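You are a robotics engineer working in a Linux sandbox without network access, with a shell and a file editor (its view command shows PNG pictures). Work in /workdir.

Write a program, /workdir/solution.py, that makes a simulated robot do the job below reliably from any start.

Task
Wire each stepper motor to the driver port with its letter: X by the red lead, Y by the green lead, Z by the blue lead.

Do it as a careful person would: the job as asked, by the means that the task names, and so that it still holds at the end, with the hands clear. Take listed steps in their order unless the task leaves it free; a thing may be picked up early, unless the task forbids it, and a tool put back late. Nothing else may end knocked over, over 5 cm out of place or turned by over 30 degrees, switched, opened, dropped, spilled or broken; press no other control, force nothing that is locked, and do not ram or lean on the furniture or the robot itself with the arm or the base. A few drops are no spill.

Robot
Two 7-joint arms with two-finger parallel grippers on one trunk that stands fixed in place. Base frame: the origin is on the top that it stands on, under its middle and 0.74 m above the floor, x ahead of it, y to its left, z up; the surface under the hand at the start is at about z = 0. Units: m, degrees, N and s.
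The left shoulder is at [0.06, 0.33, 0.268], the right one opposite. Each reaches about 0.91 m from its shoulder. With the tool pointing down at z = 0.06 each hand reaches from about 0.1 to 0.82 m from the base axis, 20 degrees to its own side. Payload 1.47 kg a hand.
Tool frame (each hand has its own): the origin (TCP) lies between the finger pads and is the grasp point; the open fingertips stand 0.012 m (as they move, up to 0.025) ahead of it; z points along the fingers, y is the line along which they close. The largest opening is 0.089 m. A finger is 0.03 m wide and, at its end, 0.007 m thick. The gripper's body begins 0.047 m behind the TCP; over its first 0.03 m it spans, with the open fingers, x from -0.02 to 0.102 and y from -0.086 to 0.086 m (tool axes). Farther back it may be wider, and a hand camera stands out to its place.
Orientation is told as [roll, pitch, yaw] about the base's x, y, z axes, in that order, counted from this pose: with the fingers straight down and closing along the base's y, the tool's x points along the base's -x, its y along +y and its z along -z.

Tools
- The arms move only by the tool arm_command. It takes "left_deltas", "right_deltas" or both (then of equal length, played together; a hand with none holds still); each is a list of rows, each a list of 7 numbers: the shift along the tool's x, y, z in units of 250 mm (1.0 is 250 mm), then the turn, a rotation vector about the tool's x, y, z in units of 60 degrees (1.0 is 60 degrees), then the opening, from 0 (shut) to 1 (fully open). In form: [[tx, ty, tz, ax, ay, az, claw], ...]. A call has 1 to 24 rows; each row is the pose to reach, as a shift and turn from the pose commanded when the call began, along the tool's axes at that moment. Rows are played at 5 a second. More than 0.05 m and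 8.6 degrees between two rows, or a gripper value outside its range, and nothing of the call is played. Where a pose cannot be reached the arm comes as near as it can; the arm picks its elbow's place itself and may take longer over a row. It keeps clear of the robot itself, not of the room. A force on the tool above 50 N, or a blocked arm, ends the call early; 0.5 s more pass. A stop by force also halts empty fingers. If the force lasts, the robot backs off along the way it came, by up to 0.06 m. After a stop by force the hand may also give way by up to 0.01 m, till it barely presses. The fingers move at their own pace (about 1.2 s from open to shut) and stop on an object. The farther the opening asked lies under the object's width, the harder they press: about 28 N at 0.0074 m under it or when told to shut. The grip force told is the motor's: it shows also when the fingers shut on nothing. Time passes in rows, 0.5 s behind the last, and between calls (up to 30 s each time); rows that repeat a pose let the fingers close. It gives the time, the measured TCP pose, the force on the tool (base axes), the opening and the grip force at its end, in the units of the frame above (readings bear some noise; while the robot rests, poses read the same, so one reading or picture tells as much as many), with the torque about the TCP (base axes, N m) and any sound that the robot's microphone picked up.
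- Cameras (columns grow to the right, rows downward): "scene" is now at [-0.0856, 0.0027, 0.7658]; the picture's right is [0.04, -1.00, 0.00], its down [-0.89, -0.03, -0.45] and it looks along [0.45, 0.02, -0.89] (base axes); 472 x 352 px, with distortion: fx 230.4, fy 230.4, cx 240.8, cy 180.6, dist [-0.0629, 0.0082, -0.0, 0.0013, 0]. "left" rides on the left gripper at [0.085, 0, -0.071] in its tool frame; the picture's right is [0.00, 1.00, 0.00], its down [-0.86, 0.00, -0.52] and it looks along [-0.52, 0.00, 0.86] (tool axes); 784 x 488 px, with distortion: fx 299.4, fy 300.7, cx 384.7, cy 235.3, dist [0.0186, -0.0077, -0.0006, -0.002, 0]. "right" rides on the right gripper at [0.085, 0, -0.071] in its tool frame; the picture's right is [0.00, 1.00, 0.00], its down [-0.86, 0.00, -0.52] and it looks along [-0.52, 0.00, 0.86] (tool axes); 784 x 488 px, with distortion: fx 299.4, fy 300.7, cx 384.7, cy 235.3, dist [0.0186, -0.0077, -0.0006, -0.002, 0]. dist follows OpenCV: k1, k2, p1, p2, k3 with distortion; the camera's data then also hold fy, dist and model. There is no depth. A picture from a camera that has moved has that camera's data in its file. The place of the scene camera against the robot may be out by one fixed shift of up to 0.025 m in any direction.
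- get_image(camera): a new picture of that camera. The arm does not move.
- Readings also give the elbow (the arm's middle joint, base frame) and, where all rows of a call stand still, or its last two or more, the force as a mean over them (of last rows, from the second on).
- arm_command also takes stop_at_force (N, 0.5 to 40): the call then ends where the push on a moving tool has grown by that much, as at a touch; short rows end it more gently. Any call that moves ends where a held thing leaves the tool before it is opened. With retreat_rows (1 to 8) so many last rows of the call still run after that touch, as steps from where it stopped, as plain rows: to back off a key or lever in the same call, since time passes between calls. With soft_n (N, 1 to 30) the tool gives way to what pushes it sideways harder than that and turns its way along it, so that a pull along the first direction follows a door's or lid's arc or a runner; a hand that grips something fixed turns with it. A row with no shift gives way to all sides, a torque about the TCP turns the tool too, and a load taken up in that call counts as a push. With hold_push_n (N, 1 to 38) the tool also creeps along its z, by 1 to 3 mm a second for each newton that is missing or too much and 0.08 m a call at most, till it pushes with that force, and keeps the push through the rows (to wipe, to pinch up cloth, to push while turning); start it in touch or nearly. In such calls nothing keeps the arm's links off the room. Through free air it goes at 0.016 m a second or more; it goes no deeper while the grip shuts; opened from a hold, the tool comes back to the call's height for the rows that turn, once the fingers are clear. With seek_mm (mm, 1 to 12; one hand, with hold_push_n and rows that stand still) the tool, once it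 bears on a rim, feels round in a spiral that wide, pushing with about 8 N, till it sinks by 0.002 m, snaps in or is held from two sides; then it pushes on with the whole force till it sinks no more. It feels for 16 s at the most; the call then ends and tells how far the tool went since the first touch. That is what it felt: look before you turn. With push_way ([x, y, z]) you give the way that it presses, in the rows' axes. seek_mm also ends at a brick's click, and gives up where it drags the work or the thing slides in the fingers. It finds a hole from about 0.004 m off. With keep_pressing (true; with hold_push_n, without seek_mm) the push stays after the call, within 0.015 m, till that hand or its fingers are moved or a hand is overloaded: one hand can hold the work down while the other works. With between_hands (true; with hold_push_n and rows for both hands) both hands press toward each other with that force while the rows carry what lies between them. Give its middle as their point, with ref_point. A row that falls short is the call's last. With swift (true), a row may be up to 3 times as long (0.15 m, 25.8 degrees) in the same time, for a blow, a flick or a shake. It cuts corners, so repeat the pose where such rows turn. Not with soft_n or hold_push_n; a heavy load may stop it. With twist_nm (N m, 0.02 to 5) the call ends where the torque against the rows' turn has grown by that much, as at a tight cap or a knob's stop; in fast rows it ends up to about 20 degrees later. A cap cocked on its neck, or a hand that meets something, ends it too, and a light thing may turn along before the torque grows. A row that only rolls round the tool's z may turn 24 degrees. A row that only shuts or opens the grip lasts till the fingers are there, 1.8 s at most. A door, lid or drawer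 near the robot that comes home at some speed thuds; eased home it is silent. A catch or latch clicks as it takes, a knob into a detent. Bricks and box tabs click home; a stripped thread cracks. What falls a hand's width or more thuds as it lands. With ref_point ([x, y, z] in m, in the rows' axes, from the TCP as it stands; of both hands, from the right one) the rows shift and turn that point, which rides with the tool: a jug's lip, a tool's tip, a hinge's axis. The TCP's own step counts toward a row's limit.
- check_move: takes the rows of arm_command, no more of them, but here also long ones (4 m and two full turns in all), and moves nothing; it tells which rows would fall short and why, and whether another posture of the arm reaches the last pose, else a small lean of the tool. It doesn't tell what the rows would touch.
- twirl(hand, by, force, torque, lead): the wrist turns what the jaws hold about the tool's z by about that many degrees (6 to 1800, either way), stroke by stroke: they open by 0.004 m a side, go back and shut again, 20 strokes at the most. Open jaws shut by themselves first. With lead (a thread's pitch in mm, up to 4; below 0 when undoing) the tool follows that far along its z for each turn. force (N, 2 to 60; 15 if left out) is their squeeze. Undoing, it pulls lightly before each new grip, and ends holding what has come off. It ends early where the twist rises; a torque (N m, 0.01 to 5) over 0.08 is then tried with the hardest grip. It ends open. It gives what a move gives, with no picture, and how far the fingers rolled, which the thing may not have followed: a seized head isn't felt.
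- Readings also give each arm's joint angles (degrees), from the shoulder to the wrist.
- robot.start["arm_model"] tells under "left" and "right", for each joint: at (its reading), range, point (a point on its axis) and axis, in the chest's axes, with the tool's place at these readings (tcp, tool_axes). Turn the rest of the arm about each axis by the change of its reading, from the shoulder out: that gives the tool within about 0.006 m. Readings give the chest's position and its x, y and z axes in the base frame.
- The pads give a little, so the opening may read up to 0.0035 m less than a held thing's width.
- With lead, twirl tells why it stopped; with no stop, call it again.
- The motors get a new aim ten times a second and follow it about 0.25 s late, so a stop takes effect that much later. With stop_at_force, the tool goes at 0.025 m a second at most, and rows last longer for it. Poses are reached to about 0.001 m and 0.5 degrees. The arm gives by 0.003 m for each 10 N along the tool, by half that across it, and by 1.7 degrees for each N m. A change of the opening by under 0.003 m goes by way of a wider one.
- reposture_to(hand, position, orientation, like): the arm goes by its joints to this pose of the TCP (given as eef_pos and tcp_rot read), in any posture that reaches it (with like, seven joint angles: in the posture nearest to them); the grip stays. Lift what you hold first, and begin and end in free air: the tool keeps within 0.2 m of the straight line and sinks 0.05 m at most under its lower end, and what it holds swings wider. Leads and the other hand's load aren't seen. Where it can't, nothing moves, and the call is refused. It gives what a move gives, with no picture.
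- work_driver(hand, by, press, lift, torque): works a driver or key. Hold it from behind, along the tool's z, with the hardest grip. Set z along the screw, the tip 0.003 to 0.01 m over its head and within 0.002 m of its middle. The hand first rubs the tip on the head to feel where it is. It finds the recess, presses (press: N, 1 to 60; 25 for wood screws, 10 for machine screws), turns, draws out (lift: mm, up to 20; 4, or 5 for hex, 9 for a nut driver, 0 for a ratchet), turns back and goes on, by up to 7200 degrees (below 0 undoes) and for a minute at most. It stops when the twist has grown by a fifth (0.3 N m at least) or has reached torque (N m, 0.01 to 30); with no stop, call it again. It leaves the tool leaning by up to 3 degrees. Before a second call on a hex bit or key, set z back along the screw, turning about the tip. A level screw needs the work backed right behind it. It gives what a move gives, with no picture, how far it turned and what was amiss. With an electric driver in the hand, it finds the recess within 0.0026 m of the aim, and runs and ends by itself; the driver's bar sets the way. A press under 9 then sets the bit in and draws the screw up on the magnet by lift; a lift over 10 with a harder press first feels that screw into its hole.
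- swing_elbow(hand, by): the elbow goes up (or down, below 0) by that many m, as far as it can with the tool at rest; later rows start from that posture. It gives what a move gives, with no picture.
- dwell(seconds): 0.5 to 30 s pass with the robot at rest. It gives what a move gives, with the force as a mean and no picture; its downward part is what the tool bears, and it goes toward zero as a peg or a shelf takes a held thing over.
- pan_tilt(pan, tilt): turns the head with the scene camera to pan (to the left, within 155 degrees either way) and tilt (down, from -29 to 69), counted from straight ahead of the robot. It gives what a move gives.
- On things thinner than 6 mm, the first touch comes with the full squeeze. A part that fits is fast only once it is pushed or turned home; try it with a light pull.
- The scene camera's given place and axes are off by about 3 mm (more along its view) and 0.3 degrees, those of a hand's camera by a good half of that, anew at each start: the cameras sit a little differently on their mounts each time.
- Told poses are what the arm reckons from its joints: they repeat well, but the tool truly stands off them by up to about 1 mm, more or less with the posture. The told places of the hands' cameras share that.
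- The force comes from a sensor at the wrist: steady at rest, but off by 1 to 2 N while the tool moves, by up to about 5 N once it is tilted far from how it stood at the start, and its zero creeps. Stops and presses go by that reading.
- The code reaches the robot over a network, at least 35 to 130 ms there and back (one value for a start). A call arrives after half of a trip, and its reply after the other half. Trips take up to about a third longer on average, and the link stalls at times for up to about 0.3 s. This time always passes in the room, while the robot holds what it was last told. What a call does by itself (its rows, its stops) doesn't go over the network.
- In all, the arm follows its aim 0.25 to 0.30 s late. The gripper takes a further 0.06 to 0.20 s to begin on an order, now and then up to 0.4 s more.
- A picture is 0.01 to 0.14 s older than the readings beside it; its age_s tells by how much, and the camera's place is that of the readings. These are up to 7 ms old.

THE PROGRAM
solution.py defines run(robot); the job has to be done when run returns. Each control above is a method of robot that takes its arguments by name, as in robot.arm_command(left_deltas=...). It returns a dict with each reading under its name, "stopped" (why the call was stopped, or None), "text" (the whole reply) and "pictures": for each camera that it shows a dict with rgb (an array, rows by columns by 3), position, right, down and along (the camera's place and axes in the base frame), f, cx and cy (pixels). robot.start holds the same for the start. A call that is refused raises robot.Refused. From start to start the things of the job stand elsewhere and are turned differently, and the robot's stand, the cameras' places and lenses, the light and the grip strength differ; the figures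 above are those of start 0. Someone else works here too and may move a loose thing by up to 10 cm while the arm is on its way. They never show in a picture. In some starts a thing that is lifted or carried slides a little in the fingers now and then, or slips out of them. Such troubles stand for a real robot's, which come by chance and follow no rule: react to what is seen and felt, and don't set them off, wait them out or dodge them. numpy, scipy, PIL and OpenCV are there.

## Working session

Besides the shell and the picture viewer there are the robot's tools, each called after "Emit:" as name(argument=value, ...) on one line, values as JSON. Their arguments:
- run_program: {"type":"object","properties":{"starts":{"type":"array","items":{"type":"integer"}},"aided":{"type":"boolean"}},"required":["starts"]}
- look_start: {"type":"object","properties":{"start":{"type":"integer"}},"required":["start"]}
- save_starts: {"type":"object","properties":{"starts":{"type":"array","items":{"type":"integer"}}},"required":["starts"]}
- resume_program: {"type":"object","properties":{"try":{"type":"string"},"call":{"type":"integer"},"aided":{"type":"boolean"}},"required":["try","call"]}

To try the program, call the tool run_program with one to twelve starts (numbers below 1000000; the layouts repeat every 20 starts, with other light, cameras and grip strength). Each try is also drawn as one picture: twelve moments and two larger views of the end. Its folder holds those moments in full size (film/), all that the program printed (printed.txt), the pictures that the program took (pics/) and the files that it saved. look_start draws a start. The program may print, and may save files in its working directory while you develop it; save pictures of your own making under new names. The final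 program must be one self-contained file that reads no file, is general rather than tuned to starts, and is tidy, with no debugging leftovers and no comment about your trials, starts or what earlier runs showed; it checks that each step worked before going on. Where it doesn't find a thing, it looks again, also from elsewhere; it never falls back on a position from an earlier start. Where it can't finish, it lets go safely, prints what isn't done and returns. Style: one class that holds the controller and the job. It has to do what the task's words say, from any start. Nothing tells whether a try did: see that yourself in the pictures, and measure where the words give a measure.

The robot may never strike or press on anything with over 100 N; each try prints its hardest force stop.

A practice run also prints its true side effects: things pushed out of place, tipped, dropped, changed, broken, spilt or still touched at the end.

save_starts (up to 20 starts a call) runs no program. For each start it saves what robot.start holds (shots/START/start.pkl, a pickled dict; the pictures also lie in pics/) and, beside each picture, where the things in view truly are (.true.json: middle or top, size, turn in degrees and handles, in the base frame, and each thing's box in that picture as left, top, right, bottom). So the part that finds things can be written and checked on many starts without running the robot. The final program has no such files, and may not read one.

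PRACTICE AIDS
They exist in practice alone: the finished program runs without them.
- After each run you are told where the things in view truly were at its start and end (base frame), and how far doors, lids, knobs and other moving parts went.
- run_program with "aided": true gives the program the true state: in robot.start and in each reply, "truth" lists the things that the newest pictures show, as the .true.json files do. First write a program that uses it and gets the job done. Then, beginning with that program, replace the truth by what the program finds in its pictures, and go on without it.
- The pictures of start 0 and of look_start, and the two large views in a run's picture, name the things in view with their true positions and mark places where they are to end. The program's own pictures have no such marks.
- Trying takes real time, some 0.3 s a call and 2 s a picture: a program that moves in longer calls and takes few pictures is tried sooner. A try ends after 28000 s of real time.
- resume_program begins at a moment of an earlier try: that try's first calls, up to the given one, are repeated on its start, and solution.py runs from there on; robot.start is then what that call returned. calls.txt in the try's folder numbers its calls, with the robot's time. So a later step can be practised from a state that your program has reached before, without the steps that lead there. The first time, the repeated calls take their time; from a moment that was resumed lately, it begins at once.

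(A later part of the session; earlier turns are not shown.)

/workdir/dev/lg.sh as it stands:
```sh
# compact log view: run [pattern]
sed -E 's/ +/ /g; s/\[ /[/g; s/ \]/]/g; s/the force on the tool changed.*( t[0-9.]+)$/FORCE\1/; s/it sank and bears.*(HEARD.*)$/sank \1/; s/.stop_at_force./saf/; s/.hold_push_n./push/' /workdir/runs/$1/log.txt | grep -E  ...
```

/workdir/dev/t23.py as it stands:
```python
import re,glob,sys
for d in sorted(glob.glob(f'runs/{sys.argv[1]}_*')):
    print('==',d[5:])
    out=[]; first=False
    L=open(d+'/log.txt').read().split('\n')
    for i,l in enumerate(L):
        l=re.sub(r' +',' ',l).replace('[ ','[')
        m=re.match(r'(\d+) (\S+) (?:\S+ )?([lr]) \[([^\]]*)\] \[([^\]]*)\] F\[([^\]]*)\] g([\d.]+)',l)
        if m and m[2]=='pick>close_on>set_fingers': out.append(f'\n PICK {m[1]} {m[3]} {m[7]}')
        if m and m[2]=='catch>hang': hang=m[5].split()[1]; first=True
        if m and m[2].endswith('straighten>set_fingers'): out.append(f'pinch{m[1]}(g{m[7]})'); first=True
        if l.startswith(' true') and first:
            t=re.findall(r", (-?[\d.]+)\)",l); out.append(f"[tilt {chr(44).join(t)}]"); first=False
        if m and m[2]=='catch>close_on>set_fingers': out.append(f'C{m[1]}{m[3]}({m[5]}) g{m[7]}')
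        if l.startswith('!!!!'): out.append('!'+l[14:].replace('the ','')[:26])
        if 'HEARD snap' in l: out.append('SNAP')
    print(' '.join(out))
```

Emit:
run_program(starts=[100,101,102,103,104,105,106,107,108,109,110,111], aided=true)

```text
start 100: the program ran to its end; ended at 511 s after 482 calls; force stops 0; side effects: mt green a is still touched; picture: runs/020_start100/film.png
truly, at the start (base frame, m): red motor lead middle [0.287, -0.31, 0.003]; red plug middle [0.383, -0.227, 0.007], turned -61.0 degrees; red plug middle [0.408, -0.273, 0.007], turned -61.0 degrees; green motor lead middle [0.274, 0.045, 0.036]; green plug middle [0.343, -0.047, 0.007], turned -176.0 degrees; green plug middle [0.29, -0.055, 0.008], turned -173.0 degrees; blue motor lead middle [0.255, 0.358, 0.003]; blue plug middle [0.382, 0.359, 0.007], turned -101.0 degrees; blue plug middle [0.372, 0.308, 0.007], turned -101.0 degrees; stepper driver unit middle [0.287, 0.078, 0.017], turned 91.0 degrees; dry box hood middle [0.235, -0.41, 0.1], turned 165.0 degrees; motor test rig middle [0.198, 0.069, 0.036], turned 89.0 degrees; humidity gauge middle [0.42, -0.415, 0.01], turned 90.0 degrees
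truly, at the end (base frame, m): red motor lead middle [0.287, -0.31, 0.003]; red plug middle [0.383, -0.227, 0.007], turned -61.0 degrees; red plug middle [0.408, -0.273, 0.007], turned -61.0 degrees; green motor lead middle [0.443, 0.036, 0.345]; green plug middle [0.441, -0.031, 0.552], turned -180.0 degrees; green plug middle [0.403, 0.065, 0.144], turned -35.0 degrees; blue motor lead middle [0.255, 0.358, 0.003]; blue plug middle [0.382, 0.359, 0.007], turned -101.0 degrees; blue plug middle [0.372, 0.308, 0.007], turned -101.0 degrees; stepper driver unit middle [0.287, 0.078, 0.017], turned 91.0 degrees; motor test rig middle [0.198, 0.069, 0.036], turned 89.0 degrees
Setback: the plug keeps hanging askew.
Setback: the plug keeps hanging askew.
Setback: the plug keeps hanging askew.
Setback: the plug keeps hanging askew.
Setback: the plug keeps hanging askew.
Setback: the plug keeps hanging askew.
Setback: the plug keeps hanging askew.

start 101: the program ran to its end; ended at 493 s after 459 calls; force stops 0; side effects: mt blue b is still touched; mt blue is still touched; picture: runs/020_start101/film.png
truly, at the start (base frame, m): red motor lead middle [0.303, -0.223, 0.003]; red plug middle [0.43, -0.228, 0.007], turned -104.0 degrees; red plug middle [0.417, -0.279, 0.007], turned -104.0 degrees; green motor lead middle [0.343, 0.016, 0.003]; green plug middle [0.366, -0.094, 0.007], turned -160.0 degrees; green plug middle [0.317, -0.111, 0.007], turned -160.0 degrees; blue motor lead middle [0.267, 0.407, 0.003]; blue plug middle [0.389, 0.371, 0.007], turned -118.0 degrees; blue plug middle [0.364, 0.325, 0.007], turned -118.0 degrees; humidity gauge middle [0.42, -0.415, 0.01], turned 90.0 degrees; dry box hood middle [0.235,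 -0.41, 0.1], turned 165.0 degrees; stepper driver unit middle [0.286, 0.043, 0.017], turned 87.0 degrees; motor test rig middle [0.198, 0.056, 0.036], turned 90.0 degrees; desiccant pod middle [0.415, -0.505, 0.009], turned 90.0 degrees
truly, at the end (base frame, m): red motor lead middle [0.303, -0.223, 0.003]; red plug middle [0.43, -0.228, 0.007], turned -104.0 degrees; red plug middle [0.417, -0.279, 0.007], turned -104.0 degrees; green motor lead middle [0.343, 0.016, 0.003]; green plug middle [0.366, -0.094, 0.007], turned -160.0 degrees; green plug middle [0.317, -0.111, 0.007], turned -160.0 degrees; blue motor lead middle [0.414, 0.049, 0.363]; blue plug middle [0.432, 0.042, 0.15], turned -162.0 degrees; blue plug middle [0.314, 0.016, 0.518], turned -178.0 degrees; stepper driver unit middle [0.286, 0.043, 0.017], turned 87.0 degrees; motor test rig middle [0.198, 0.056, 0.036], turned 90.0 degrees
Setback: the blue plug is not where it was expected.
Setback: a move was stopped.
Setback: the blue plug is not where it was expected.
Setback: a move was stopped.
Setback: a plug slipped out of the fingers.
Setback: the plug keeps hanging askew.
Setback: the fingers missed the plug.

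start 102: the program ran to its end; ended at 1008 s after 760 calls; force stops 0; side effects: mt green a is still touched; mt blue is still touched; picture: runs/020_start102/film.png
truly, at the start (base frame, m): red motor lead middle [0.184, -0.162, 0.003]; red plug middle [0.306, -0.196, 0.007], turned -117.0 degrees; red plug middle [0.282, -0.242, 0.007], turned -117.0 degrees; green motor lead middle [0.404, 0.192, 0.003]; green plug middle [0.416, 0.064, 0.007], turned 174.0 degrees; green plug middle [0.364, 0.071, 0.007], turned 174.0 degrees; blue motor lead middle [0.308, 0.323, 0.003]; blue plug middle [0.437, 0.302, 0.007], turned -110.0 degrees; blue plug middle [0.404, 0.239, 0.007], turned -118.0 degrees; stepper driver unit middle [0.297, 0.076, 0.017], turned 93.0 degrees; motor test rig middle [0.195, 0.076, 0.036], turned 87.0 degrees; dry box hood middle [0.235, -0.41, 0.1], turned 165.0 degrees; humidity gauge middle [0.42, -0.415, 0.01], turned 90.0 degrees
truly, at the end (base frame, m): red motor lead middle [0.184, -0.162, 0.003]; red plug middle [0.306, -0.196, 0.007], turned -117.0 degrees; red plug middle [0.282, -0.242, 0.007], turned -117.0 degrees; green motor lead middle [0.22, 0.08, 0.091]; green plug middle [0.289, 0.055, 0.085], turned -87.0 degrees; green plug middle [0.183, -0.021, 0.046], turned 86.0 degrees; blue motor lead middle [0.251, 0.067, 0.087]; blue plug middle [0.289, 0.097, 0.04], turned 93.0 degrees; blue plug middle [0.191, 0.103, 0.048], turned 87.0 degrees; stepper driver unit middle [0.297, 0.076, 0.017], turned 93.0 degrees; motor test rig middle [0.195, 0.076, 0.036], turned 87.0 degrees; dry box hood middle [0.235, -0.41, 0.1], turned 165.0 degrees; humidity gauge middle [0.42, -0.415, 0.01], turned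 90.0 degrees; desiccant pod middle [0.415, -0.505, 0.009], turned 90.0 degrees
Setback: the plug keeps hanging askew.
Setback: a plug sits badly in the fingers.
Setback: a plug sits badly in the fingers.
Setback: the green plug is not where it was expected.
Setback: the plug did not snap home.
Setback: the plug did not snap home.
Setback: the plug did not snap home.

start 103: the program ran to its end; ended at 309 s after 235 calls; force stops 0; side effects: mt blue b is still touched; picture: runs/020_start103/film.png
truly, at the start (base frame, m): red motor lead middle [0.256, -0.129, 0.003]; red plug middle [0.383, -0.1, 0.007], turned -108.0 degrees; red plug middle [0.367, -0.149, 0.007], turned -108.0 degrees; green motor lead middle [0.396, 0.091, 0.003]; green plug middle [0.456, -0.021, 0.007], turned -164.0 degrees; green plug middle [0.406, -0.036, 0.007], turned -164.0 degrees; blue motor lead middle [0.333, 0.349, 0.003]; blue plug middle [0.455, 0.313, 0.007], turned -118.0 degrees; blue plug middle [0.43, 0.267, 0.007], turned -118.0 degrees; stepper driver unit middle [0.297, 0.081, 0.017], turned 93.0 degrees; motor test rig middle [0.194, 0.076, 0.036], turned 87.0 degrees; dry box hood middle [0.235, -0.41, 0.1], turned 165.0 degrees; humidity gauge middle [0.42, -0.415, 0.01], turned 90.0 degrees
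truly, at the end (base frame, m): red motor lead middle [0.256, -0.129, 0.003]; red plug middle [0.383, -0.1, 0.007], turned -108.0 degrees; red plug middle [0.367, -0.149, 0.007], turned -108.0 degrees; green motor lead middle [0.396, 0.091, 0.003]; green plug middle [0.456, -0.021, 0.007], turned -164.0 degrees; green plug middle [0.406, -0.036, 0.007], turned -164.0 degrees; blue motor lead middle [0.206, 0.073, 0.075]; blue plug middle [0.188, 0.103, 0.046], turned -92.0 degrees; blue plug middle [0.286, 0.101, 0.085], turned 92.0 degrees; stepper driver unit middle [0.297, 0.081, 0.017], turned 93.0 degrees; motor test rig middle [0.194, 0.076, 0.036], turned 87.0 degrees
Setback: the blue plug is not where it was expected.
Setback: the plug did not snap home.
Setback: a pose is out of reach.
Setback: a pose is out of reach.
Setback: a pose is out of reach.
Setback: a pose is out of reach.
Setback: a pose is out of reach.

start 104: the program ran to its end; ended at 880 s after 755 calls; force stops 0; side effects: mt green b is still touched; picture: runs/020_start104/film.png
truly, at the start (base frame, m): red motor lead middle [0.201, -0.167, 0.003]; red plug middle [0.326, -0.203, 0.007], turned -126.0 degrees; red plug middle [0.295, -0.245, 0.007], turned -126.0 degrees; green motor lead middle [0.387, 0.099, 0.003]; green plug middle [0.453, -0.009, 0.007], turned -160.0 degrees; green plug middle [0.404, -0.027, 0.007], turned -160.0 degrees; blue motor lead middle [0.269, 0.273, 0.003]; blue plug middle [0.374, 0.298, 0.007], turned -64.0 degrees; blue plug middle [0.397, 0.251, 0.007], turned -64.0 degrees; stepper driver unit middle [0.29, 0.065, 0.017], turned 90.0 degrees; dry box hood middle [0.235, -0.41, 0.1], turned 165.0 degrees; humidity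 gauge middle [0.42, -0.415, 0.01], turned 90.0 degrees; motor test rig middle [0.189, 0.073, 0.036], turned 85.0 degrees
truly, at the end (base frame, m): red motor lead middle [0.201, -0.167, 0.003]; red plug middle [0.326, -0.203, 0.007], turned -126.0 degrees; red plug middle [0.295, -0.245, 0.007], turned -126.0 degrees; green motor lead middle [0.403, 0.02, 0.338]; green plug middle [0.41, 0.07, 0.148], turned 106.0 degrees; green plug middle [0.332, 0.015, 0.469], turned -90.0 degrees; blue motor lead middle [0.229, 0.055, 0.052]; blue plug middle [0.185, 0.101, 0.047], turned 85.0 degrees; blue plug middle [0.282, 0.086, 0.041], turned 91.0 degrees; stepper driver unit middle [0.29, 0.065, 0.017], turned 90.0 degrees; motor test rig middle [0.189, 0.073, 0.036], turned 85.0 degrees
Setback: the plug did not snap home.
Setback: the plug keeps hanging askew.
Setback: the plug keeps hanging askew.
Setback: the plug keeps hanging askew.
Setback: the plug keeps hanging askew.
Setback: the plug keeps hanging askew.
Setback: the plug keeps hanging askew.

start 105: the program ran to its end; ended at 619 s after 569 calls; force stops 0; side effects: mt blue a is still touched; picture: runs/020_start105/film.png
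truly, at the start (base frame, m): red motor lead middle [0.237, -0.21, 0.003]; red plug middle [0.352, -0.157, 0.007], turned -77.0 degrees; red plug middle [0.364, -0.207, 0.007], turned -77.0 degrees; green motor lead middle [0.381, 0.027, 0.003]; green plug middle [0.441, -0.074, 0.007], turned -147.0 degrees; green plug middle [0.398, -0.102, 0.007], turned -147.0 degrees; blue motor lead middle [0.274, 0.246, 0.003]; blue plug middle [0.369, 0.262, 0.007], turned -58.0 degrees; blue plug middle [0.396, 0.218, 0.007], turned -58.0 degrees; stepper driver unit middle [0.304, 0.057, 0.017], turned 84.0 degrees; dry box hood middle [0.235, -0.41, 0.1], turned 165.0 degrees; motor test rig middle [0.205, 0.054, 0.036], turned 91.0 degrees; humidity gauge middle [0.42, -0.415, 0.01], turned 90.0 degrees
truly, at the end (base frame, m): red motor lead middle [0.237, -0.21, 0.003]; red plug middle [0.352, -0.157, 0.007], turned -77.0 degrees; red plug middle [0.364, -0.207, 0.007], turned -77.0 degrees; green motor lead middle [0.381, 0.027, 0.003]; green plug middle [0.441, -0.074, 0.007], turned -147.0 degrees; green plug middle [0.398, -0.102, 0.007], turned -147.0 degrees; blue motor lead middle [0.39, -0.03, 0.331]; blue plug middle [0.333, -0.043, 0.467], turned -100.0 degrees; blue plug middle [0.415, -0.055, 0.12], turned 116.0 degrees; stepper driver unit middle [0.304, 0.057, 0.017], turned 84.0 degrees; motor test rig middle [0.205, 0.054, 0.036], turned 91.0 degrees
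Setback: the plug keeps hanging askew.
Setback: the plug keeps hanging askew.
Setback: the plug keeps hanging askew.
Setback: the plug keeps hanging askew.
Setback: the plug keeps hanging askew.
Setback: the plug keeps hanging askew.
Setback: the plug keeps hanging askew.

start 106: the program ran to its end; ended at 1256 s after 1074 calls; force stops 0; side effects: mt red a is still touched; picture: runs/020_start106/film.png
truly, at the start (base frame, m): red motor lead middle [0.179, -0.205, 0.003]; red plug middle [0.303, -0.182, 0.007], turned -91.0 degrees; red plug middle [0.302, -0.234, 0.007], turned -91.0 degrees; green motor lead middle [0.459, 0.059, 0.003]; green plug middle [0.43, -0.065, 0.007], turned 155.0 degrees; green plug middle [0.383, -0.043, 0.007], turned 155.0 degrees; blue motor lead middle [0.293, 0.261, 0.003]; blue plug middle [0.413, 0.266, 0.007], turned -88.0 degrees; blue plug middle [0.415, 0.214, 0.007], turned -88.0 degrees; stepper driver unit middle [0.296, 0.065, 0.017], turned 89.0 degrees; motor test rig middle [0.193, 0.065, 0.036], turned 85.0 degrees; dry box hood middle [0.235, -0.41, 0.1], turned 165.0 degrees; humidity gauge middle [0.42, -0.415, 0.01], turned 90.0 degrees
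truly, at the end (base frame, m): red motor lead middle [0.41, -0.021, 0.327]; red plug middle [0.349, -0.022, 0.469], turned -90.0 degrees; red plug middle [0.418, -0.062, 0.142], turned 70.0 degrees; green motor lead middle [0.2, 0.049, 0.12]; green plug middle [0.178, -0.032, 0.046], turned 85.0 degrees; green plug middle [0.289, 0.044, 0.04], turned 89.0 degrees; blue motor lead middle [0.251, 0.042, 0.063]; blue plug middle [0.188, 0.092, 0.046], turned 86.0 degrees; blue plug middle [0.289, 0.086, 0.039], turned 90.0 degrees; stepper driver unit middle [0.296, 0.065, 0.017], turned 89.0 degrees; motor test rig middle [0.193, 0.065, 0.036], turned 85.0 degrees
Setback: the plug keeps hanging askew.
Setback: a move was stopped.
Setback: a move was stopped.
Setback: a move was stopped.
Setback: the plug keeps hanging askew.
Setback: the plug keeps hanging askew.
Setback: the plug keeps hanging askew.

start 107: the program ran to its end; ended at 933 s after 808 calls; force stops 0; side effects: mt green a is still touched; picture: runs/020_start107/film.png
truly, at the start (base frame, m): red motor lead middle [0.297, -0.155, 0.003]; red plug middle [0.425, -0.142, 0.007], turned -102.0 degrees; red plug middle [0.415, -0.193, 0.007], turned -102.0 degrees; green motor lead middle [0.377, 0.064, 0.003]; green plug middle [0.43, -0.039, 0.007], turned -148.0 degrees; green plug middle [0.386, -0.067, 0.007], turned -148.0 degrees; blue motor lead middle [0.29, 0.292, 0.003]; blue plug middle [0.4, 0.341, 0.007], turned -67.0 degrees; blue plug middle [0.42, 0.293, 0.007], turned -67.0 degrees; stepper driver unit middle [0.307, 0.076, 0.017], turned 85.0 degrees; dry box hood middle [0.235, -0.41, 0.1], turned 165.0 degrees; humidity gauge middle [0.42, -0.415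, 0.01], turned 90.0 degrees; motor test rig middle [0.199, 0.068, 0.036], turned 90.0 degrees; desiccant pod middle [0.415, -0.505, 0.009], turned 90.0 degrees
truly, at the end (base frame, m): red motor lead middle [0.297, -0.155, 0.003]; red plug middle [0.425, -0.142, 0.007], turned -102.0 degrees; red plug middle [0.415, -0.193, 0.007], turned -101.0 degrees; green motor lead middle [0.111, 0.004, 0.149]; green plug middle [0.16, 0.048, 0.205], turned 91.0 degrees; green plug middle [0.192, -0.03, 0.046], turned -90.0 degrees; blue motor lead middle [0.264, 0.053, 0.062]; blue plug middle [0.192, 0.095, 0.046], turned 90.0 degrees; blue plug middle [0.301, 0.098, 0.04], turned 85.0 degrees; motor test rig middle [0.199, 0.068, 0.036], turned 90.0 degrees; stepper driver unit middle [0.307, 0.076, 0.017], turned 85.0 degrees; humidity gauge middle [0.42, -0.415, 0.01], turned 90.0 degrees; dry box hood middle [0.235, -0.41, 0.1], turned 165.0 degrees; desiccant pod middle [0.415, -0.505, 0.009], turned 90.0 degrees
Setback: the plug keeps hanging askew.
Setback: a plug slipped out of the fingers.
Setback: the plug keeps hanging askew.
Setback: the plug keeps hanging askew.
Setback: a pose is out of reach.
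Setback: the hanging plug would not sit in the fingers.
Setback: a move was stopped.

start 108: the program ran to its end; ended at 1127 s after 923 calls; force stops 0; side effects: mt red b is still touched; picture: runs/020_start108/film.png
truly, at the start (base frame, m): red motor lead middle [0.261, -0.198, 0.003]; red plug middle [0.351, -0.109, 0.007], turned -57.0 degrees; red plug middle [0.379, -0.152, 0.007], turned -57.0 degrees; green motor lead middle [0.493, 0.203, 0.003]; green plug middle [0.464, 0.079, 0.007], turned 155.0 degrees; green plug middle [0.417, 0.101, 0.007], turned 155.0 degrees; blue motor lead middle [0.29, 0.292, 0.003]; blue plug middle [0.415, 0.312, 0.007], turned -93.0 degrees; blue plug middle [0.412, 0.26, 0.007], turned -93.0 degrees; stepper driver unit middle [0.29, 0.065, 0.017], turned 90.0 degrees; motor test rig middle [0.198, 0.047, 0.036], turned 88.0 degrees; dry box hood middle [0.235, -0.41, 0.1], turned 165.0 degrees; humidity gauge middle [0.42, -0.415, 0.01], turned 90.0 degrees
truly, at the end (base frame, m): red motor lead middle [0.355, 0.015, 0.351]; red plug middle [0.377, 0.045, 0.141], turned 55.0 degrees; red plug middle [0.312, 0.066, 0.486], turned -140.0 degrees; green motor lead middle [0.186, 0.032, 0.119]; green plug middle [0.187, -0.051, 0.046], turned 88.0 degrees; green plug middle [0.283, 0.044, 0.04], turned 90.0 degrees; blue motor lead middle [0.196, 0.045, 0.079]; blue plug middle [0.191, 0.074, 0.046], turned -91.0 degrees; blue plug middle [0.283, 0.086, 0.04], turned 90.0 degrees; stepper driver unit middle [0.29, 0.065, 0.017], turned 90.0 degrees; motor test rig middle [0.198, 0.047, 0.036], turned 88.0 degrees
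Setback: the blue plug is not where it was expected.
Setback: the plug keeps hanging askew.
Setback: the hanging plug would not sit in the fingers.
Setback: a plug sits badly in the fingers.
Setback: a plug slipped out of the fingers.
Setback: the fingers missed the plug.
Setback: the fingers missed the plug.

start 109: the program ran to its end; ended at 555 s after 539 calls; force stops 0; side effects: mt blue b is still touched; picture: runs/020_start109/film.png
truly, at the start (base frame, m): red motor lead middle [0.184, -0.237, 0.003]; red plug middle [0.311, -0.238, 0.007], turned -102.0 degrees; red plug middle [0.3, -0.289, 0.007], turned -102.0 degrees; green motor lead middle [0.483, 0.092, 0.003]; green plug middle [0.46, -0.033, 0.007], turned 158.0 degrees; green plug middle [0.412, -0.013, 0.007], turned 158.0 degrees; blue motor lead middle [0.333, 0.249, 0.003]; blue plug middle [0.437, 0.321, 0.007], turned -67.0 degrees; blue plug middle [0.457, 0.273, 0.007], turned -67.0 degrees; stepper driver unit middle [0.29, 0.064, 0.017], turned 87.0 degrees; dry box hood middle [0.235, -0.41, 0.1], turned 165.0 degrees; motor test rig middle [0.183, 0.066, 0.036], turned 93.0 degrees; humidity gauge middle [0.42, -0.415, 0.01], turned 90.0 degrees
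truly, at the end (base frame, m): red motor lead middle [0.184, -0.237, 0.003]; red plug middle [0.311, -0.238, 0.007], turned -102.0 degrees; red plug middle [0.3, -0.289, 0.007], turned -102.0 degrees; green motor lead middle [0.483, 0.092, 0.003]; green plug middle [0.46, -0.033, 0.007], turned 158.0 degrees; green plug middle [0.412, -0.013, 0.007], turned 158.0 degrees; blue motor lead middle [0.384, -0.049, 0.337]; blue plug middle [0.407, -0.062, 0.125], turned 22.0 degrees; blue plug middle [0.361, 0.007, 0.484], turned -123.0 degrees; stepper driver unit middle [0.29, 0.064, 0.017], turned 87.0 degrees; motor test rig middle [0.183, 0.066, 0.036], turned 93.0 degrees
Setback: the plug keeps hanging askew.
Setback: the blue plug is not where it was expected.
Setback: the blue plug is not where it was expected.
Setback: the blue plug is not where it was expected.
Setback: the blue plug is not where it was expected.
Setback: a pose is out of reach.
Setback: a pose is out of reach.

start 110: the program ran to its end; ended at 1420 s after 1032 calls; force stops 0; side effects: mt red a is still touched; mt red b is still touched; picture: runs/020_start110/film.png
truly, at the start (base frame, m): red motor lead middle [0.302, -0.168, 0.003]; red plug middle [0.426, -0.195, 0.007], turned -114.0 degrees; red plug middle [0.405, -0.243, 0.007], turned -114.0 degrees; green motor lead middle [0.386, 0.181, 0.003]; green plug middle [0.461, 0.079, 0.007], turned -155.0 degrees; green plug middle [0.414, 0.057, 0.007], turned -155.0 degrees; blue motor lead middle [0.257, 0.294, 0.003]; blue plug middle [0.36, 0.34, 0.007], turned -58.0 degrees; blue plug middle [0.388, 0.296, 0.007], turned -58.0 degrees; stepper driver unit middle [0.293, 0.084, 0.017], turned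 95.0 degrees; motor test rig middle [0.196, 0.077, 0.036], turned 89.0 degrees; dry box hood middle [0.235, -0.41, 0.1], turned 165.0 degrees; humidity gauge middle [0.42, -0.415, 0.01], turned 90.0 degrees
truly, at the end (base frame, m): red motor lead middle [0.393, 0.152, 0.138]; red plug middle [0.359, 0.242, 0.126], turned 115.0 degrees; red plug middle [0.36, 0.067, 0.127], turned 50.0 degrees; green motor lead middle [0.181, 0.064, 0.102]; green plug middle [0.287, 0.062, 0.04], turned -85.0 degrees; green plug middle [0.186, -0.02, 0.046], turned -92.0 degrees; blue motor lead middle [0.244, 0.055, 0.064]; blue plug middle [0.19, 0.104, 0.047], turned 88.0 degrees; blue plug middle [0.284, 0.105, 0.04], turned 96.0 degrees; stepper driver unit middle [0.293, 0.084, 0.017], turned 95.0 degrees; motor test rig middle [0.196, 0.077, 0.036], turned 89.0 degrees
Setback: the plug did not snap home.
Setback: the plug did not snap home.
Setback: the plug did not snap home.
Setback: the plug did not snap home.
Setback: the plug did not snap home.
Setback: the plug did not snap home.
Setback: a plug sits badly in the fingers.

start 111: the program ran to its end; ended at 603 s after 548 calls; force stops 0; side effects: mt blue a is still touched; picture: runs/020_start111/film.png
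truly, at the start (base frame, m): red motor lead middle [0.326, -0.18, 0.003]; red plug middle [0.439, -0.123, 0.007], turned -75.0 degrees; red plug middle [0.452, -0.174, 0.007], turned -75.0 degrees; green motor lead middle [0.411, 0.088, 0.003]; green plug middle [0.444, -0.035, 0.007], turned -177.0 degrees; green plug middle [0.392, -0.038, 0.007], turned -177.0 degrees; blue motor lead middle [0.262, 0.264, 0.003]; blue plug middle [0.367, 0.254, 0.007], turned -80.0 degrees; blue plug middle [0.376, 0.203, 0.007], turned -80.0 degrees; stepper driver unit middle [0.306, 0.082, 0.017], turned 96.0 degrees; motor test rig middle [0.207, 0.073, 0.036], turned 90.0 degrees; dry box hood middle [0.235, -0.41, 0.1], turned 165.0 degrees; humidity gauge middle [0.42, -0.415, 0.01], turned 90.0 degrees
truly, at the end (base frame, m): red motor lead middle [0.326, -0.18, 0.003]; red plug middle [0.439, -0.123, 0.007], turned -75.0 degrees; red plug middle [0.452, -0.174, 0.007], turned -75.0 degrees; green motor lead middle [0.411, 0.088, 0.003]; green plug middle [0.444, -0.035, 0.007], turned -177.0 degrees; green plug middle [0.392, -0.038, 0.007], turned -177.0 degrees; blue motor lead middle [0.393, -0.03, 0.329]; blue plug middle [0.335, -0.037, 0.47], turned -100.0 degrees; blue plug middle [0.41, -0.054, 0.117], turned 104.0 degrees; stepper driver unit middle [0.306, 0.082, 0.017], turned 96.0 degrees; motor test rig middle [0.207, 0.073, 0.036], turned 90.0 degrees
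Setback: the plug keeps hanging askew.
Setback: the plug keeps hanging askew.
Setback: the plug keeps hanging askew.
Setback: the plug keeps hanging askew.
Setback: the plug keeps hanging askew.
Setback: the plug keeps hanging askew.
Setback: the plug keeps hanging askew.
```

```bash
cd /workdir; sed -i 's/t=re.findall(r.*$/t=re.findall(r", (-?[\\d.]+)\\)",l); out.append(f"[tilt {chr(44).join(t)}]"); first=False/' dev/t23.py; python3 - <<'E'
s=open('/workdir/dev/t23.py').read()
s=s.replace("        if l.startswith(' true')","        if m and m[2].endswith('straighten>set_fingers'): out.append(f'pinch{m[1]}(g{m[7]})'); first=True\n        if l.startswith(' true')")
open('/workdir/dev/t23.py','w').write(s)
E
python3 dev/t23.py 020 | cut -c1-900
```

```text
== 020_start100

 PICK 33 l 15.2 [tilt 34] pinch64(g0.0) [tilt 34] pinch83(g0.0) [tilt 35] pinch102(g0.0) !plug keeps hanging askew. [tilt 34] pinch127(g0.0) [tilt 35] pinch146(g0.0) [tilt 35] pinch165(g0.0) !plug keeps hanging askew. [tilt 34] pinch188(g0.0) [tilt 35] pinch207(g0.0) [tilt 35] pinch226(g0.0) !plug keeps hanging askew. [tilt 34] pinch251(g0.0) [tilt 34] pinch270(g0.0) [tilt 35] pinch289(g0.0) !plug keeps hanging askew. [tilt 34] pinch317(g0.0) [tilt 34] pinch336(g0.0) [tilt 35] pinch355(g0.0) !plug keeps hanging askew. [tilt 34] pinch378(g0.0) [tilt 34] pinch397(g0.0) [tilt 35] pinch416(g0.0) !plug keeps hanging askew. [tilt 34] pinch441(g0.0) [tilt 35] pinch460(g0.0) [tilt 35] pinch479(g0.0) !plug keeps hanging askew.
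== 020_start101

 PICK 33 l 14.8 [tilt 1] !blue plug is not where it  [tilt 8] C87r(20 63 -31) g15.2 [tilt 66] pinch130(g3.6) [tilt 44] pinch149(g4.0) [tilt 31] C178l(-27 35 6) g15.2 !a move was stopped. [tilt 37] !blue plug is not where it  [tilt 28] pinch225(g4.0) [tilt 27] pinch244(g4.0) [tilt 27] C272l(-31 41 -2) g14.8 !a move was stopped. !a plug slipped out of fing 
 PICK 310 l 13.3 [tilt 37] pinch345(g3.6) [tilt 32] pinch364(g3.6) [tilt 31] pinch383(g3.6) !plug keeps hanging askew. [tilt 33] pinch406(g3.6) [tilt 31] pinch425(g3.6) [tilt 31] C455r(-16 33 -80) g0.0 !fingers missed plug.
== 020_start102

 PICK 36 l 15.0 [tilt 10] C79r(22 64 -34) g15.0 [tilt 65] pinch119(g3.5) [tilt 53] pinch138(g3.8) [tilt 33] pinch157(g3.8) !plug keeps hanging askew. [tilt 31] pinch182(g3.8) [tilt 27] pinch201(g3.8) [tilt 27] C230l(-23 37 12) g15.0 !a plug sits badly in finge [tilt 25] pinch273(g3.8) [tilt 25] pinch292(g3.5) [tilt 25] C321l(-24 40 16) g15.0 !a plug sits badly in finge [tilt 27] pinch365(g3.8) [tilt 25] pinch384(g3.5) [tilt 25] C413l(-26 40 16) g15.0 SNAP SNAP 
 PICK 503 l 15.0 [tilt 7] C542r(-19 64 -68) g14.7 [tilt 67] !green plug is not where it [tilt 60] pinch592(g3.8) [tilt 47] pinch611(g3.5) [tilt 28] C641l(51 74 132) g14.7 SNAP !plug did not snap home. !plug did not snap home. !plug did not snap home.
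== 020_start103

 PICK 33 l 15.2 [tilt 8] C74r(-20 64 -70) g14.8 [tilt 45] !blue plug is not where it  [tilt 52] pinch124(g3.9) [tilt 42] pinch143(g3.5) [tilt 31] C175l(71 77 147) g15.2 SNAP !plug did not snap home. !a pose is out of reach. !a pose is out of reach. !a pose is out of reach. !a pose is out of reach. !a pose is out of reach.
== 020_start104

 PICK 33 l 14.8 [tilt 31] pinch63(g3.6) [tilt 28] pinch82(g3.6) [tilt 28] C111r(-53 50 -112) g15.1 [tilt 58] pinch150(g4.1) [tilt 35] pinch170(g4.1) [tilt 27] C198l(-32 40 0) g15.1 SNAP !plug did not snap home. SNAP 
 PICK 312 r 14.8 [tilt 8] C355l(-15 61 27) g14.8 [tilt 59] pinch399(g0.0) [tilt 58] pinch418(g0.0) [tilt 58] pinch437(g0.0) !plug keeps hanging askew. [tilt 58] pinch462(g0.9) [tilt 58] pinch481(g0.0) [tilt 58] pinch500(g0.0) !plug keeps hanging askew. [tilt 59] pinch525(g2.0) [tilt 58] pinch544(g0.0) [tilt 58] pinch563(g0.0) !plug keeps hanging askew. [tilt 59] pinch588(g2.7) [tilt 58] pinch607(g0.0) [tilt 58] pinch626(g0.0) !plug keeps hanging askew. [tilt 58] pinch651(g2.7) [tilt 58] pinch670(g0.0) [tilt 58] pinch689(g0.0) !plug keeps hanging askew. [tilt 59] pinch714(g2.0) [tilt 58] pinch733(g0.0) [tilt 58] pinch752(g0.0) !plug keeps hanging askew.
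== 020_start105

 PICK 33 l 14.8 [tilt 25] pinch67(g3.5) [tilt 20] C96r(-45 56 -94) g15.2 [tilt 70] pinch136(g3.9) [tilt 53] pinch155(g3.5) [tilt 45] pinch174(g3.5) !plug keeps hanging askew. [tilt 44] pinch199(g3.5) [tilt 41] pinch218(g3.5) [tilt 39] pinch237(g3.5) !plug keeps hanging askew. [tilt 41] pinch268(g3.1) [tilt 40] pinch287(g3.1) [tilt 39] pinch306(g3.5) !plug keeps hanging askew. [tilt 40] pinch331(g3.5) [tilt 39] pinch351(g3.5) [tilt 38] pinch370(g3.5) !plug keeps hanging askew. [tilt 40] pinch395(g3.5) [tilt 39] pinch414(g3.5) [tilt 38] pinch433(g3.5) !plug keeps hanging askew. [tilt 39] pinch464(g3.1) [tilt 38] pinch484(g3.5) [tilt 37] pinch503(g3.5) !plug keeps hanging askew. [tilt 39] pinch528(g3.5) [tilt 38] pinch547(g3.5) [tilt 37] pinch566(g3.5) !plug keeps hanging askew.
== 020_start106

 PICK 39 l 15.1 [tilt 18] C82r(-42 60 -83) g15.1 [tilt 61] pinch122(g3.6) [tilt 33] pinch141(g3.6) [tilt 29] C169l(-27 36 -3) g15.1 SNAP SNAP 
 PICK 255 l 15.1 [tilt 8] C300r(20 62 -30) g15.1 [tilt 69] pinch345(g3.6) [tilt 66] pinch364(g4.0) [tilt 63] pinch383(g3.6) !plug keeps hanging askew. [tilt 56] pinch406(g4.0) [tilt 39] pinch425(g4.0) [tilt 31] C454l(-27 34 6) g15.1 !a move was stopped. [tilt 24] pinch489(g0.0) [tilt 29] pinch509(g4.0) [tilt 28] C538l(-30 39 1) g14.9 !a move was stopped. [tilt 30] pinch580(g4.0) [tilt 28] pinch600(g4.0) [tilt 28] C629l(-31 40 4) g14.9 !a move was stopped. [tilt 29] pinch674(g4.0) [tilt 28] pinch694(g4.0) [tilt 28] C723l(-33 40 6) g15.1 SNAP SNAP 
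 PICK 815 l 15.1 [tilt 8] C860r(20 64 -32) g14.9 [tilt 75] pinch904(g3.6) [tilt 74] pinch923(g3.6) [tilt 74] pinch942(g3.6) !plug keeps hanging askew. [tilt 75] pinch970(g3.6) [tilt 74] pinch989(g3.6) [tilt 74] pinch1008(g3.6) !plug keeps hanging askew. [tilt 76] pinch1033(g3.6) [tilt 74] pinch1052(g3.6) [tilt 74] pinch1071(g3.6) !plug keeps hanging askew.
== 020_start107

 PICK 33 l 15.2 [tilt 17] C76r(-36 60 -91) g15.2 [tilt 62] pinch117(g4.0) [tilt 59] pinch136(g4.0) [tilt 33] pinch155(g3.6) !plug keeps hanging askew. [tilt 32] pinch179(g4.0) [tilt 25] pinch198(g3.6) [tilt 25] C228l(-21 40 15) g15.2 SNAP SNAP 
 PICK 310 r 15.2 [tilt 9] C352l(-17 61 39) g14.9 !a plug slipped out of fing [tilt 8] C394l(-19 63 31) g14.9 [tilt 71] pinch432(g0.0) [tilt 65] pinch451(g3.6) [tilt 52] pinch470(g3.6) !plug keeps hanging askew. [tilt 39] pinch495(g4.0) [tilt 33] pinch514(g3.6) [tilt 32] pinch533(g3.6) !plug keeps hanging askew. [tilt 31] pinch557(g4.0) [tilt 31] pinch577(g4.0) [tilt 31] C607r(38 81 -39) g15.2 [tilt 24] pinch657(g4.0) [tilt 23] !a pose is out of reach. [tilt 24] C710r(-48 58 -80) g12.8 !hanging plug would not sit [tilt 23] pinch738(g3.6) [tilt 22] C768r(5 78 -76) g14.9 SNAP !a move was stopped.
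== 020_start108

 PICK 38 l 15.1 [tilt 6] C79r(-21 64 -69) g15.1 [tilt 57] !blue plug is not where it  [tilt 61] pinch129(g4.0) [tilt 43] pinch148(g3.6) [tilt 29] C178l(58 75 137) g15.1 SNAP SNAP 
 PICK 264 l 15.1 [tilt 7] C307r(19 64 -32) g15.1 [tilt 64] pinch350(g4.0) [tilt 40] pinch369(g4.0) [tilt 34] pinch388(g4.0) !plug keeps hanging askew. [tilt 32] pinch413(g3.6) [tilt 30] pinch432(g3.6) [tilt 30] C463l(-28 36 11) g15.1 SNAP SNAP 
 PICK 548 r 14.8 [tilt 9] C590l(-17 61 31) g15.1 [tilt 60] pinch630(g4.0) [tilt 28] pinch650(g4.0) [tilt 26] C679r(-33 43 -89) g12.8 !hanging plug would not sit [tilt 27] pinch707(g3.6) [tilt 28] pinch726(g3.6) [tilt 27] C755r(25 39 -22) g14.8 !a plug sits badly in finge !a plug slipped out of fing [tilt 28] pinch799(g4.0) [tilt 26] pinch818(g4.0) [tilt 26] C847r(23 39 -22) g0.0 !fingers missed plug. [tilt 27] pinch872(g4.0) [tilt 27] pinch891(g3.6) [tilt 26] C920r(23 39 -22) g0.0 !fingers missed plug.
== 020_start109

 PICK 32 l 15.0 [tilt 6] C74r(-21 65 -64) g15.3 [tilt 58] pinch114(g0.0) [tilt 65] pinch133(g3.7) [tilt 38] pinch153(g3.7) !plug keeps hanging askew. [tilt 32] pinch176(g4.1) [tilt 31] pinch195(g4.1) [tilt 27] !blue plug is not where it  [tilt 29] pinch245(g3.7) [tilt 28] pinch264(g3.7) [tilt 27] !blue plug is not where it  [tilt 29] pinch312(g4.1) [tilt 27] pinch331(g4.1) [tilt 26] !blue plug is not where it  [tilt 27] pinch376(g4.1) [tilt 27] pinch395(g4.1) [tilt 27] !blue plug is not where it  [tilt 29] pinch444(g3.7) [tilt 27] pinch464(g3.7) [tilt 27] !a pose is out of reach. [tilt 26] pinch504(g0.0) [tilt 28] pinch524(g3.7) [tilt 27] !a pose is out of reach.
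== 020_start110

 PICK 33 l 15.2 [tilt 26] pinch67(g4.0) [tilt 24] C96r(-52 52 -102) g15.2 [tilt 59] pinch137(g4.0) [tilt 34] pinch156(g3.6) [tilt 27] C184l(-33 41 7) g15.2 SNAP SNAP 
 PICK 266 r 15.2 [tilt 7] C313l(19 63 63) g15.2 [tilt 58] pinch353(g4.0) [tilt 24] C383r(-18 80 -98) g14.8 SNAP !plug did not snap home. !plug did not snap home. !plug did not snap home. [tilt 43] pinch557(g3.6) [tilt 15] C586l(19 50 80) g15.2 SNAP SNAP 
 PICK 667 r 15.2 [tilt 6] C712l(18 63 66) g14.8 [tilt 63] pinch752(g3.6) [tilt 26] C784r(-20 80 -100) g15.2 [tilt 18] C838r(15 47 -34) g15.2 SNAP !plug did not snap home. !plug did not snap home. !plug did not snap home. [tilt 47] pinch972(g4.0) [tilt 27] pinch992(g3.6) [tilt 17] C1021r(44 61 -4) g15.2 !a plug sits badly in finge
== 020_start111

 PICK 33 l 15.2 [tilt 17] C77r(-37 60 -90) g15.2 [tilt 75] pinch118(g4.0) [tilt 56] pinch137(g4.0) [tilt 44] pinch156(g3.5) !plug keeps hanging askew. [tilt 43] pinch180(g4.0) [tilt 41] pinch200(g4.0) [tilt 40] pinch219(g3.5) !plug keeps hanging askew. [tilt 41] pinch250(g3.3) [tilt 40] pinch269(g3.5) [tilt 39] pinch288(g3.5) !plug keeps hanging askew. [tilt 41] pinch313(g4.0) [tilt 40] pinch332(g3.5) [tilt 39] pinch351(g3.5) !plug keeps hanging askew. [tilt 41] pinch374(g4.0) [tilt 39] pinch393(g4.0) [tilt 38] pinch412(g3.5) !plug keeps hanging askew. [tilt 40] pinch443(g3.5) [tilt 40] pinch462(g3.5) [tilt 39] pinch481(g3.5) !plug keeps hanging askew. [tilt 41] pinch506(g4.0) [tilt 40] pinch526(g3.5) [tilt 39] pinch545(g3.5) !plug keeps hanging askew.
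```

```bash
cd /workdir; for s in 102 103 104 106 107 108 110; do echo == $s; sh dev/lg.sh 020_start$s '^[0-9]+ insert PIC|!!!!.*(snap|reach|stopped)|CHECK|HEARD' 200 | sed -E 's/ j\[[^]]*\]//g; s/insert>push_home//' | cut -c1-175 | uniq -f1 | head -24; done
```

```text
== 102
429 insert PIC 50 left
434  l [206.4 102.4 68.] [0 66 -3] F[-3.8 -0.8 9.6] g14.7 s46 {push: 16} HEARD snap t537.5
459 insert PIC 53 right
465  r [301.9 96.5 63.5] [2 66 2] F[0.8 0.4 1.8] g15.0 s46 {push: 16, 'seek_mm': 4} stopped in row 8 (right hand): sank HEARD snap t598.5
659 insert PIC 77 right
664  r [197. -21.7 67.8] [0 65 -2] F[-0.5 -2.6 13.8] g14.7 s47 {push: 16} HEARD snap t835.7
687 insert PIC 80 left
!!!! Setback: the plug did not snap home.
713 insert PIC 83 left
!!!! Setback: the plug did not snap home.
746 insert PIC 86 left
!!!! Setback: the plug did not snap home.
== 103
193 insert PIC 24 left
198  l [196.3 103.1 69.] [0 53 -3] F[-2.6 1.4 18.2] g14.8 s38 {push: 16} HEARD snap t248.4
222 insert PIC 27 right
!!!! Setback: the plug did not snap home.
231 withdraw CHECK right hand would fall short: row 7 (row 7: the arm is stretched; short by 0.013 m and 0.0 degrees; no clear posture reaches the last pose from here; it does
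!!!! Setback: a pose is out of reach.
232 withdraw CHECK right hand would fall short: row 7 (row 7: the arm is stretched; short by 0.013 m and 0.0 degrees; no clear posture reaches the last pose from here; it does
!!!! Setback: a pose is out of reach.
233 withdraw CHECK right hand would fall short: row 7 (row 7: the arm is stretched; short by 0.013 m and 0.0 degrees; no clear posture reaches the last pose from here; it does
!!!! Setback: a pose is out of reach.
234 withdraw CHECK right hand would fall short: row 7 (row 7: the arm is stretched; short by 0.013 m and 0.0 degrees; no clear posture reaches the last pose from here; it does
!!!! Setback: a pose is out of reach.
235 withdraw CHECK right hand would fall short: row 7 (row 7: the arm is stretched; short by 0.013 m and 0.0 degrees; no clear posture reaches the last pose from here; it does
!!!! Setback: a pose is out of reach.
== 104
213 insert PIC 26 left
218  l [196.2 99.7 71.6] [-1 65 -6] F[3.2 2.1 8.6] g14.8 s55 {push: 16} HEARD snap t270.9
241 insert PIC 29 right
!!!! Setback: the plug did not snap home.
269 insert PIC 32 right
280  r [292.9 86.1 66.] [1 66 1] F[-3.1 -3. 11.4] g14.8 s54 {push: 16} HEARD snap t380.9
== 106
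184 insert PIC 22 left
189  l [200.5 91.1 67.4] [0 65 -5] F[2.5 3.5 11.8] g14.9 s55 {push: 16} HEARD snap t244.7
213 insert PIC 25 right
218  r [301.6 86.3 61.6] [0 66 0] F[-0.3 -7.1 15.3] g14.9 s54 {push: 16} HEARD snap t297.8
!!!! Setback: a move was stopped.
741 insert PIC 80 right
747  r [191.1 -33.3 69.3] [0 66 -4] F[0.4 -4.7 14.8] g14.9 s-30 {push: 16} HEARD snap t879.5
772 insert PIC 83 left
777  l [301.7 43.7 62.] [0 66 -1] F[1.5 2. 9.] g14.9 s52 {push: 16} HEARD snap t928.2
== 107
243 insert PIC 28 left
248  l [204.6 95.1 67.9] [1 65 1] F[0.3 2.9 15.8] g14.9 s53 {push: 16} HEARD snap t288.1
273 insert PIC 31 right
278  r [313.3 97. 63.5] [0 66 -4] F[1.3 -4.8 16.4] g14.9 s46 {push: 16} HEARD snap t341.6
357 catch r [400.2 -180.2 419.8] [0 40 -65] F[1.3 0.3 -0.6] g14.9 s72 | l [419.9 139.9 249.7] [0 65 46] F[-0.2 -0.8 0.1] g0.0 s50 {saf: 7} HEARD
672 catch>present CHECK left hand would fall short: row 4, 5, 6 (row 4: the arm is stretched; short by 0.009 m and 7.0 degrees; no clear posture reaches the last pose from her
!!!! Setback: a pose is out of reach.
788 insert PIC 86 right
793  r [199.5 -29.7 72.3] [0 57 0] F[-1.2 -1.8 12.6] g14.9 s41 {push: 16} HEARD snap t907.2
!!!! Setback: a move was stopped.
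== 108
196 insert PIC 24 left
202  l [198.6 73.7 69.7] [0 51 -2] F[2.2 -0.7 0.6] g14.8 s45 {push: 16, 'seek_mm': 4} stopped in row 8 (left hand): sank HEARD snap t268.2
227 insert PIC 27 right
232  r [296. 86.4 62.5] [0 66 0] F[-0.7 -5.2 16.5] g14.8 s46 {push: 16} HEARD snap t323.6
478 insert PIC 55 right
483  r [200.5 -50.8 67.9] [0 66 -2] F[2.9 -3.5 15.9] g14.8 s53 {push: 16} HEARD snap t624.4
505 insert PIC 58 left
510  l [295.5 43.8 61.3] [1 65 0] F[1.4 1.2 10.] g14.8 s50 {push: 16} HEARD snap t669.6
769 let_hang r [401.8 -28.6 215.1] [0 65 -43] F[0.2 -0.6 0.9] g0.0 s48 | l [402. 167.7 214.3] [0 65 38] F[3.1 -0.2 1.3] g14.8 s50 {saf: 7} stoppe
== 110
199 insert PIC 24 left
204  l [202.4 103.9 68.9] [0 65 -2] F[2.5 2.3 8.9] g14.8 s55 {push: 16} HEARD snap t251.5
229 insert PIC 27 right
234  r [297.7 106. 62.7] [0 65 5] F[-1.6 -3.3 16.8] g14.8 s46 {push: 16} HEARD snap t305.4
402 insert PIC 47 right
407  r [198.8 -20.5 69.7] [0 57 0] F[1.1 -2.4 13.6] g14.8 s48 {push: 16} HEARD snap t525.0
429 insert PIC 50 left
!!!! Setback: the plug did not snap home.
457 insert PIC 53 left
!!!! Setback: the plug did not snap home.
490 insert PIC 56 left
!!!! Setback: the plug did not snap home.
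520 unplug r [199.1 -22. 87.8] [-1 65 -2] F[0.2 -0.2 -0.3] g15.2 s51 {saf: 25} HEARD pop t720.9
601 insert PIC 69 right
606  r [199.8 -20.7 68.9] [0 66 -1] F[-0.1 -2.1 16.6] g14.8 s54 {push: 16} HEARD snap t844.7
628 insert PIC 72 left
633  l [299.3 63.7 61.9] [0 65 5] F[1.2 4.5 12.3] g14.8 s47 {push: 16} HEARD snap t889.5
853 insert PIC 97 left
858  l [204.7 229. 67.] [0 66 -2] F[0.5 2.1 14.7] g14.8 s50 {push: 16} HEARD snap t1178.8
870 insert PIC 100 right
!!!! Setback: the plug did not snap home.
885 insert PIC 103 right
!!!! Setback: the plug did not snap home.
906 insert PIC 106 right
```

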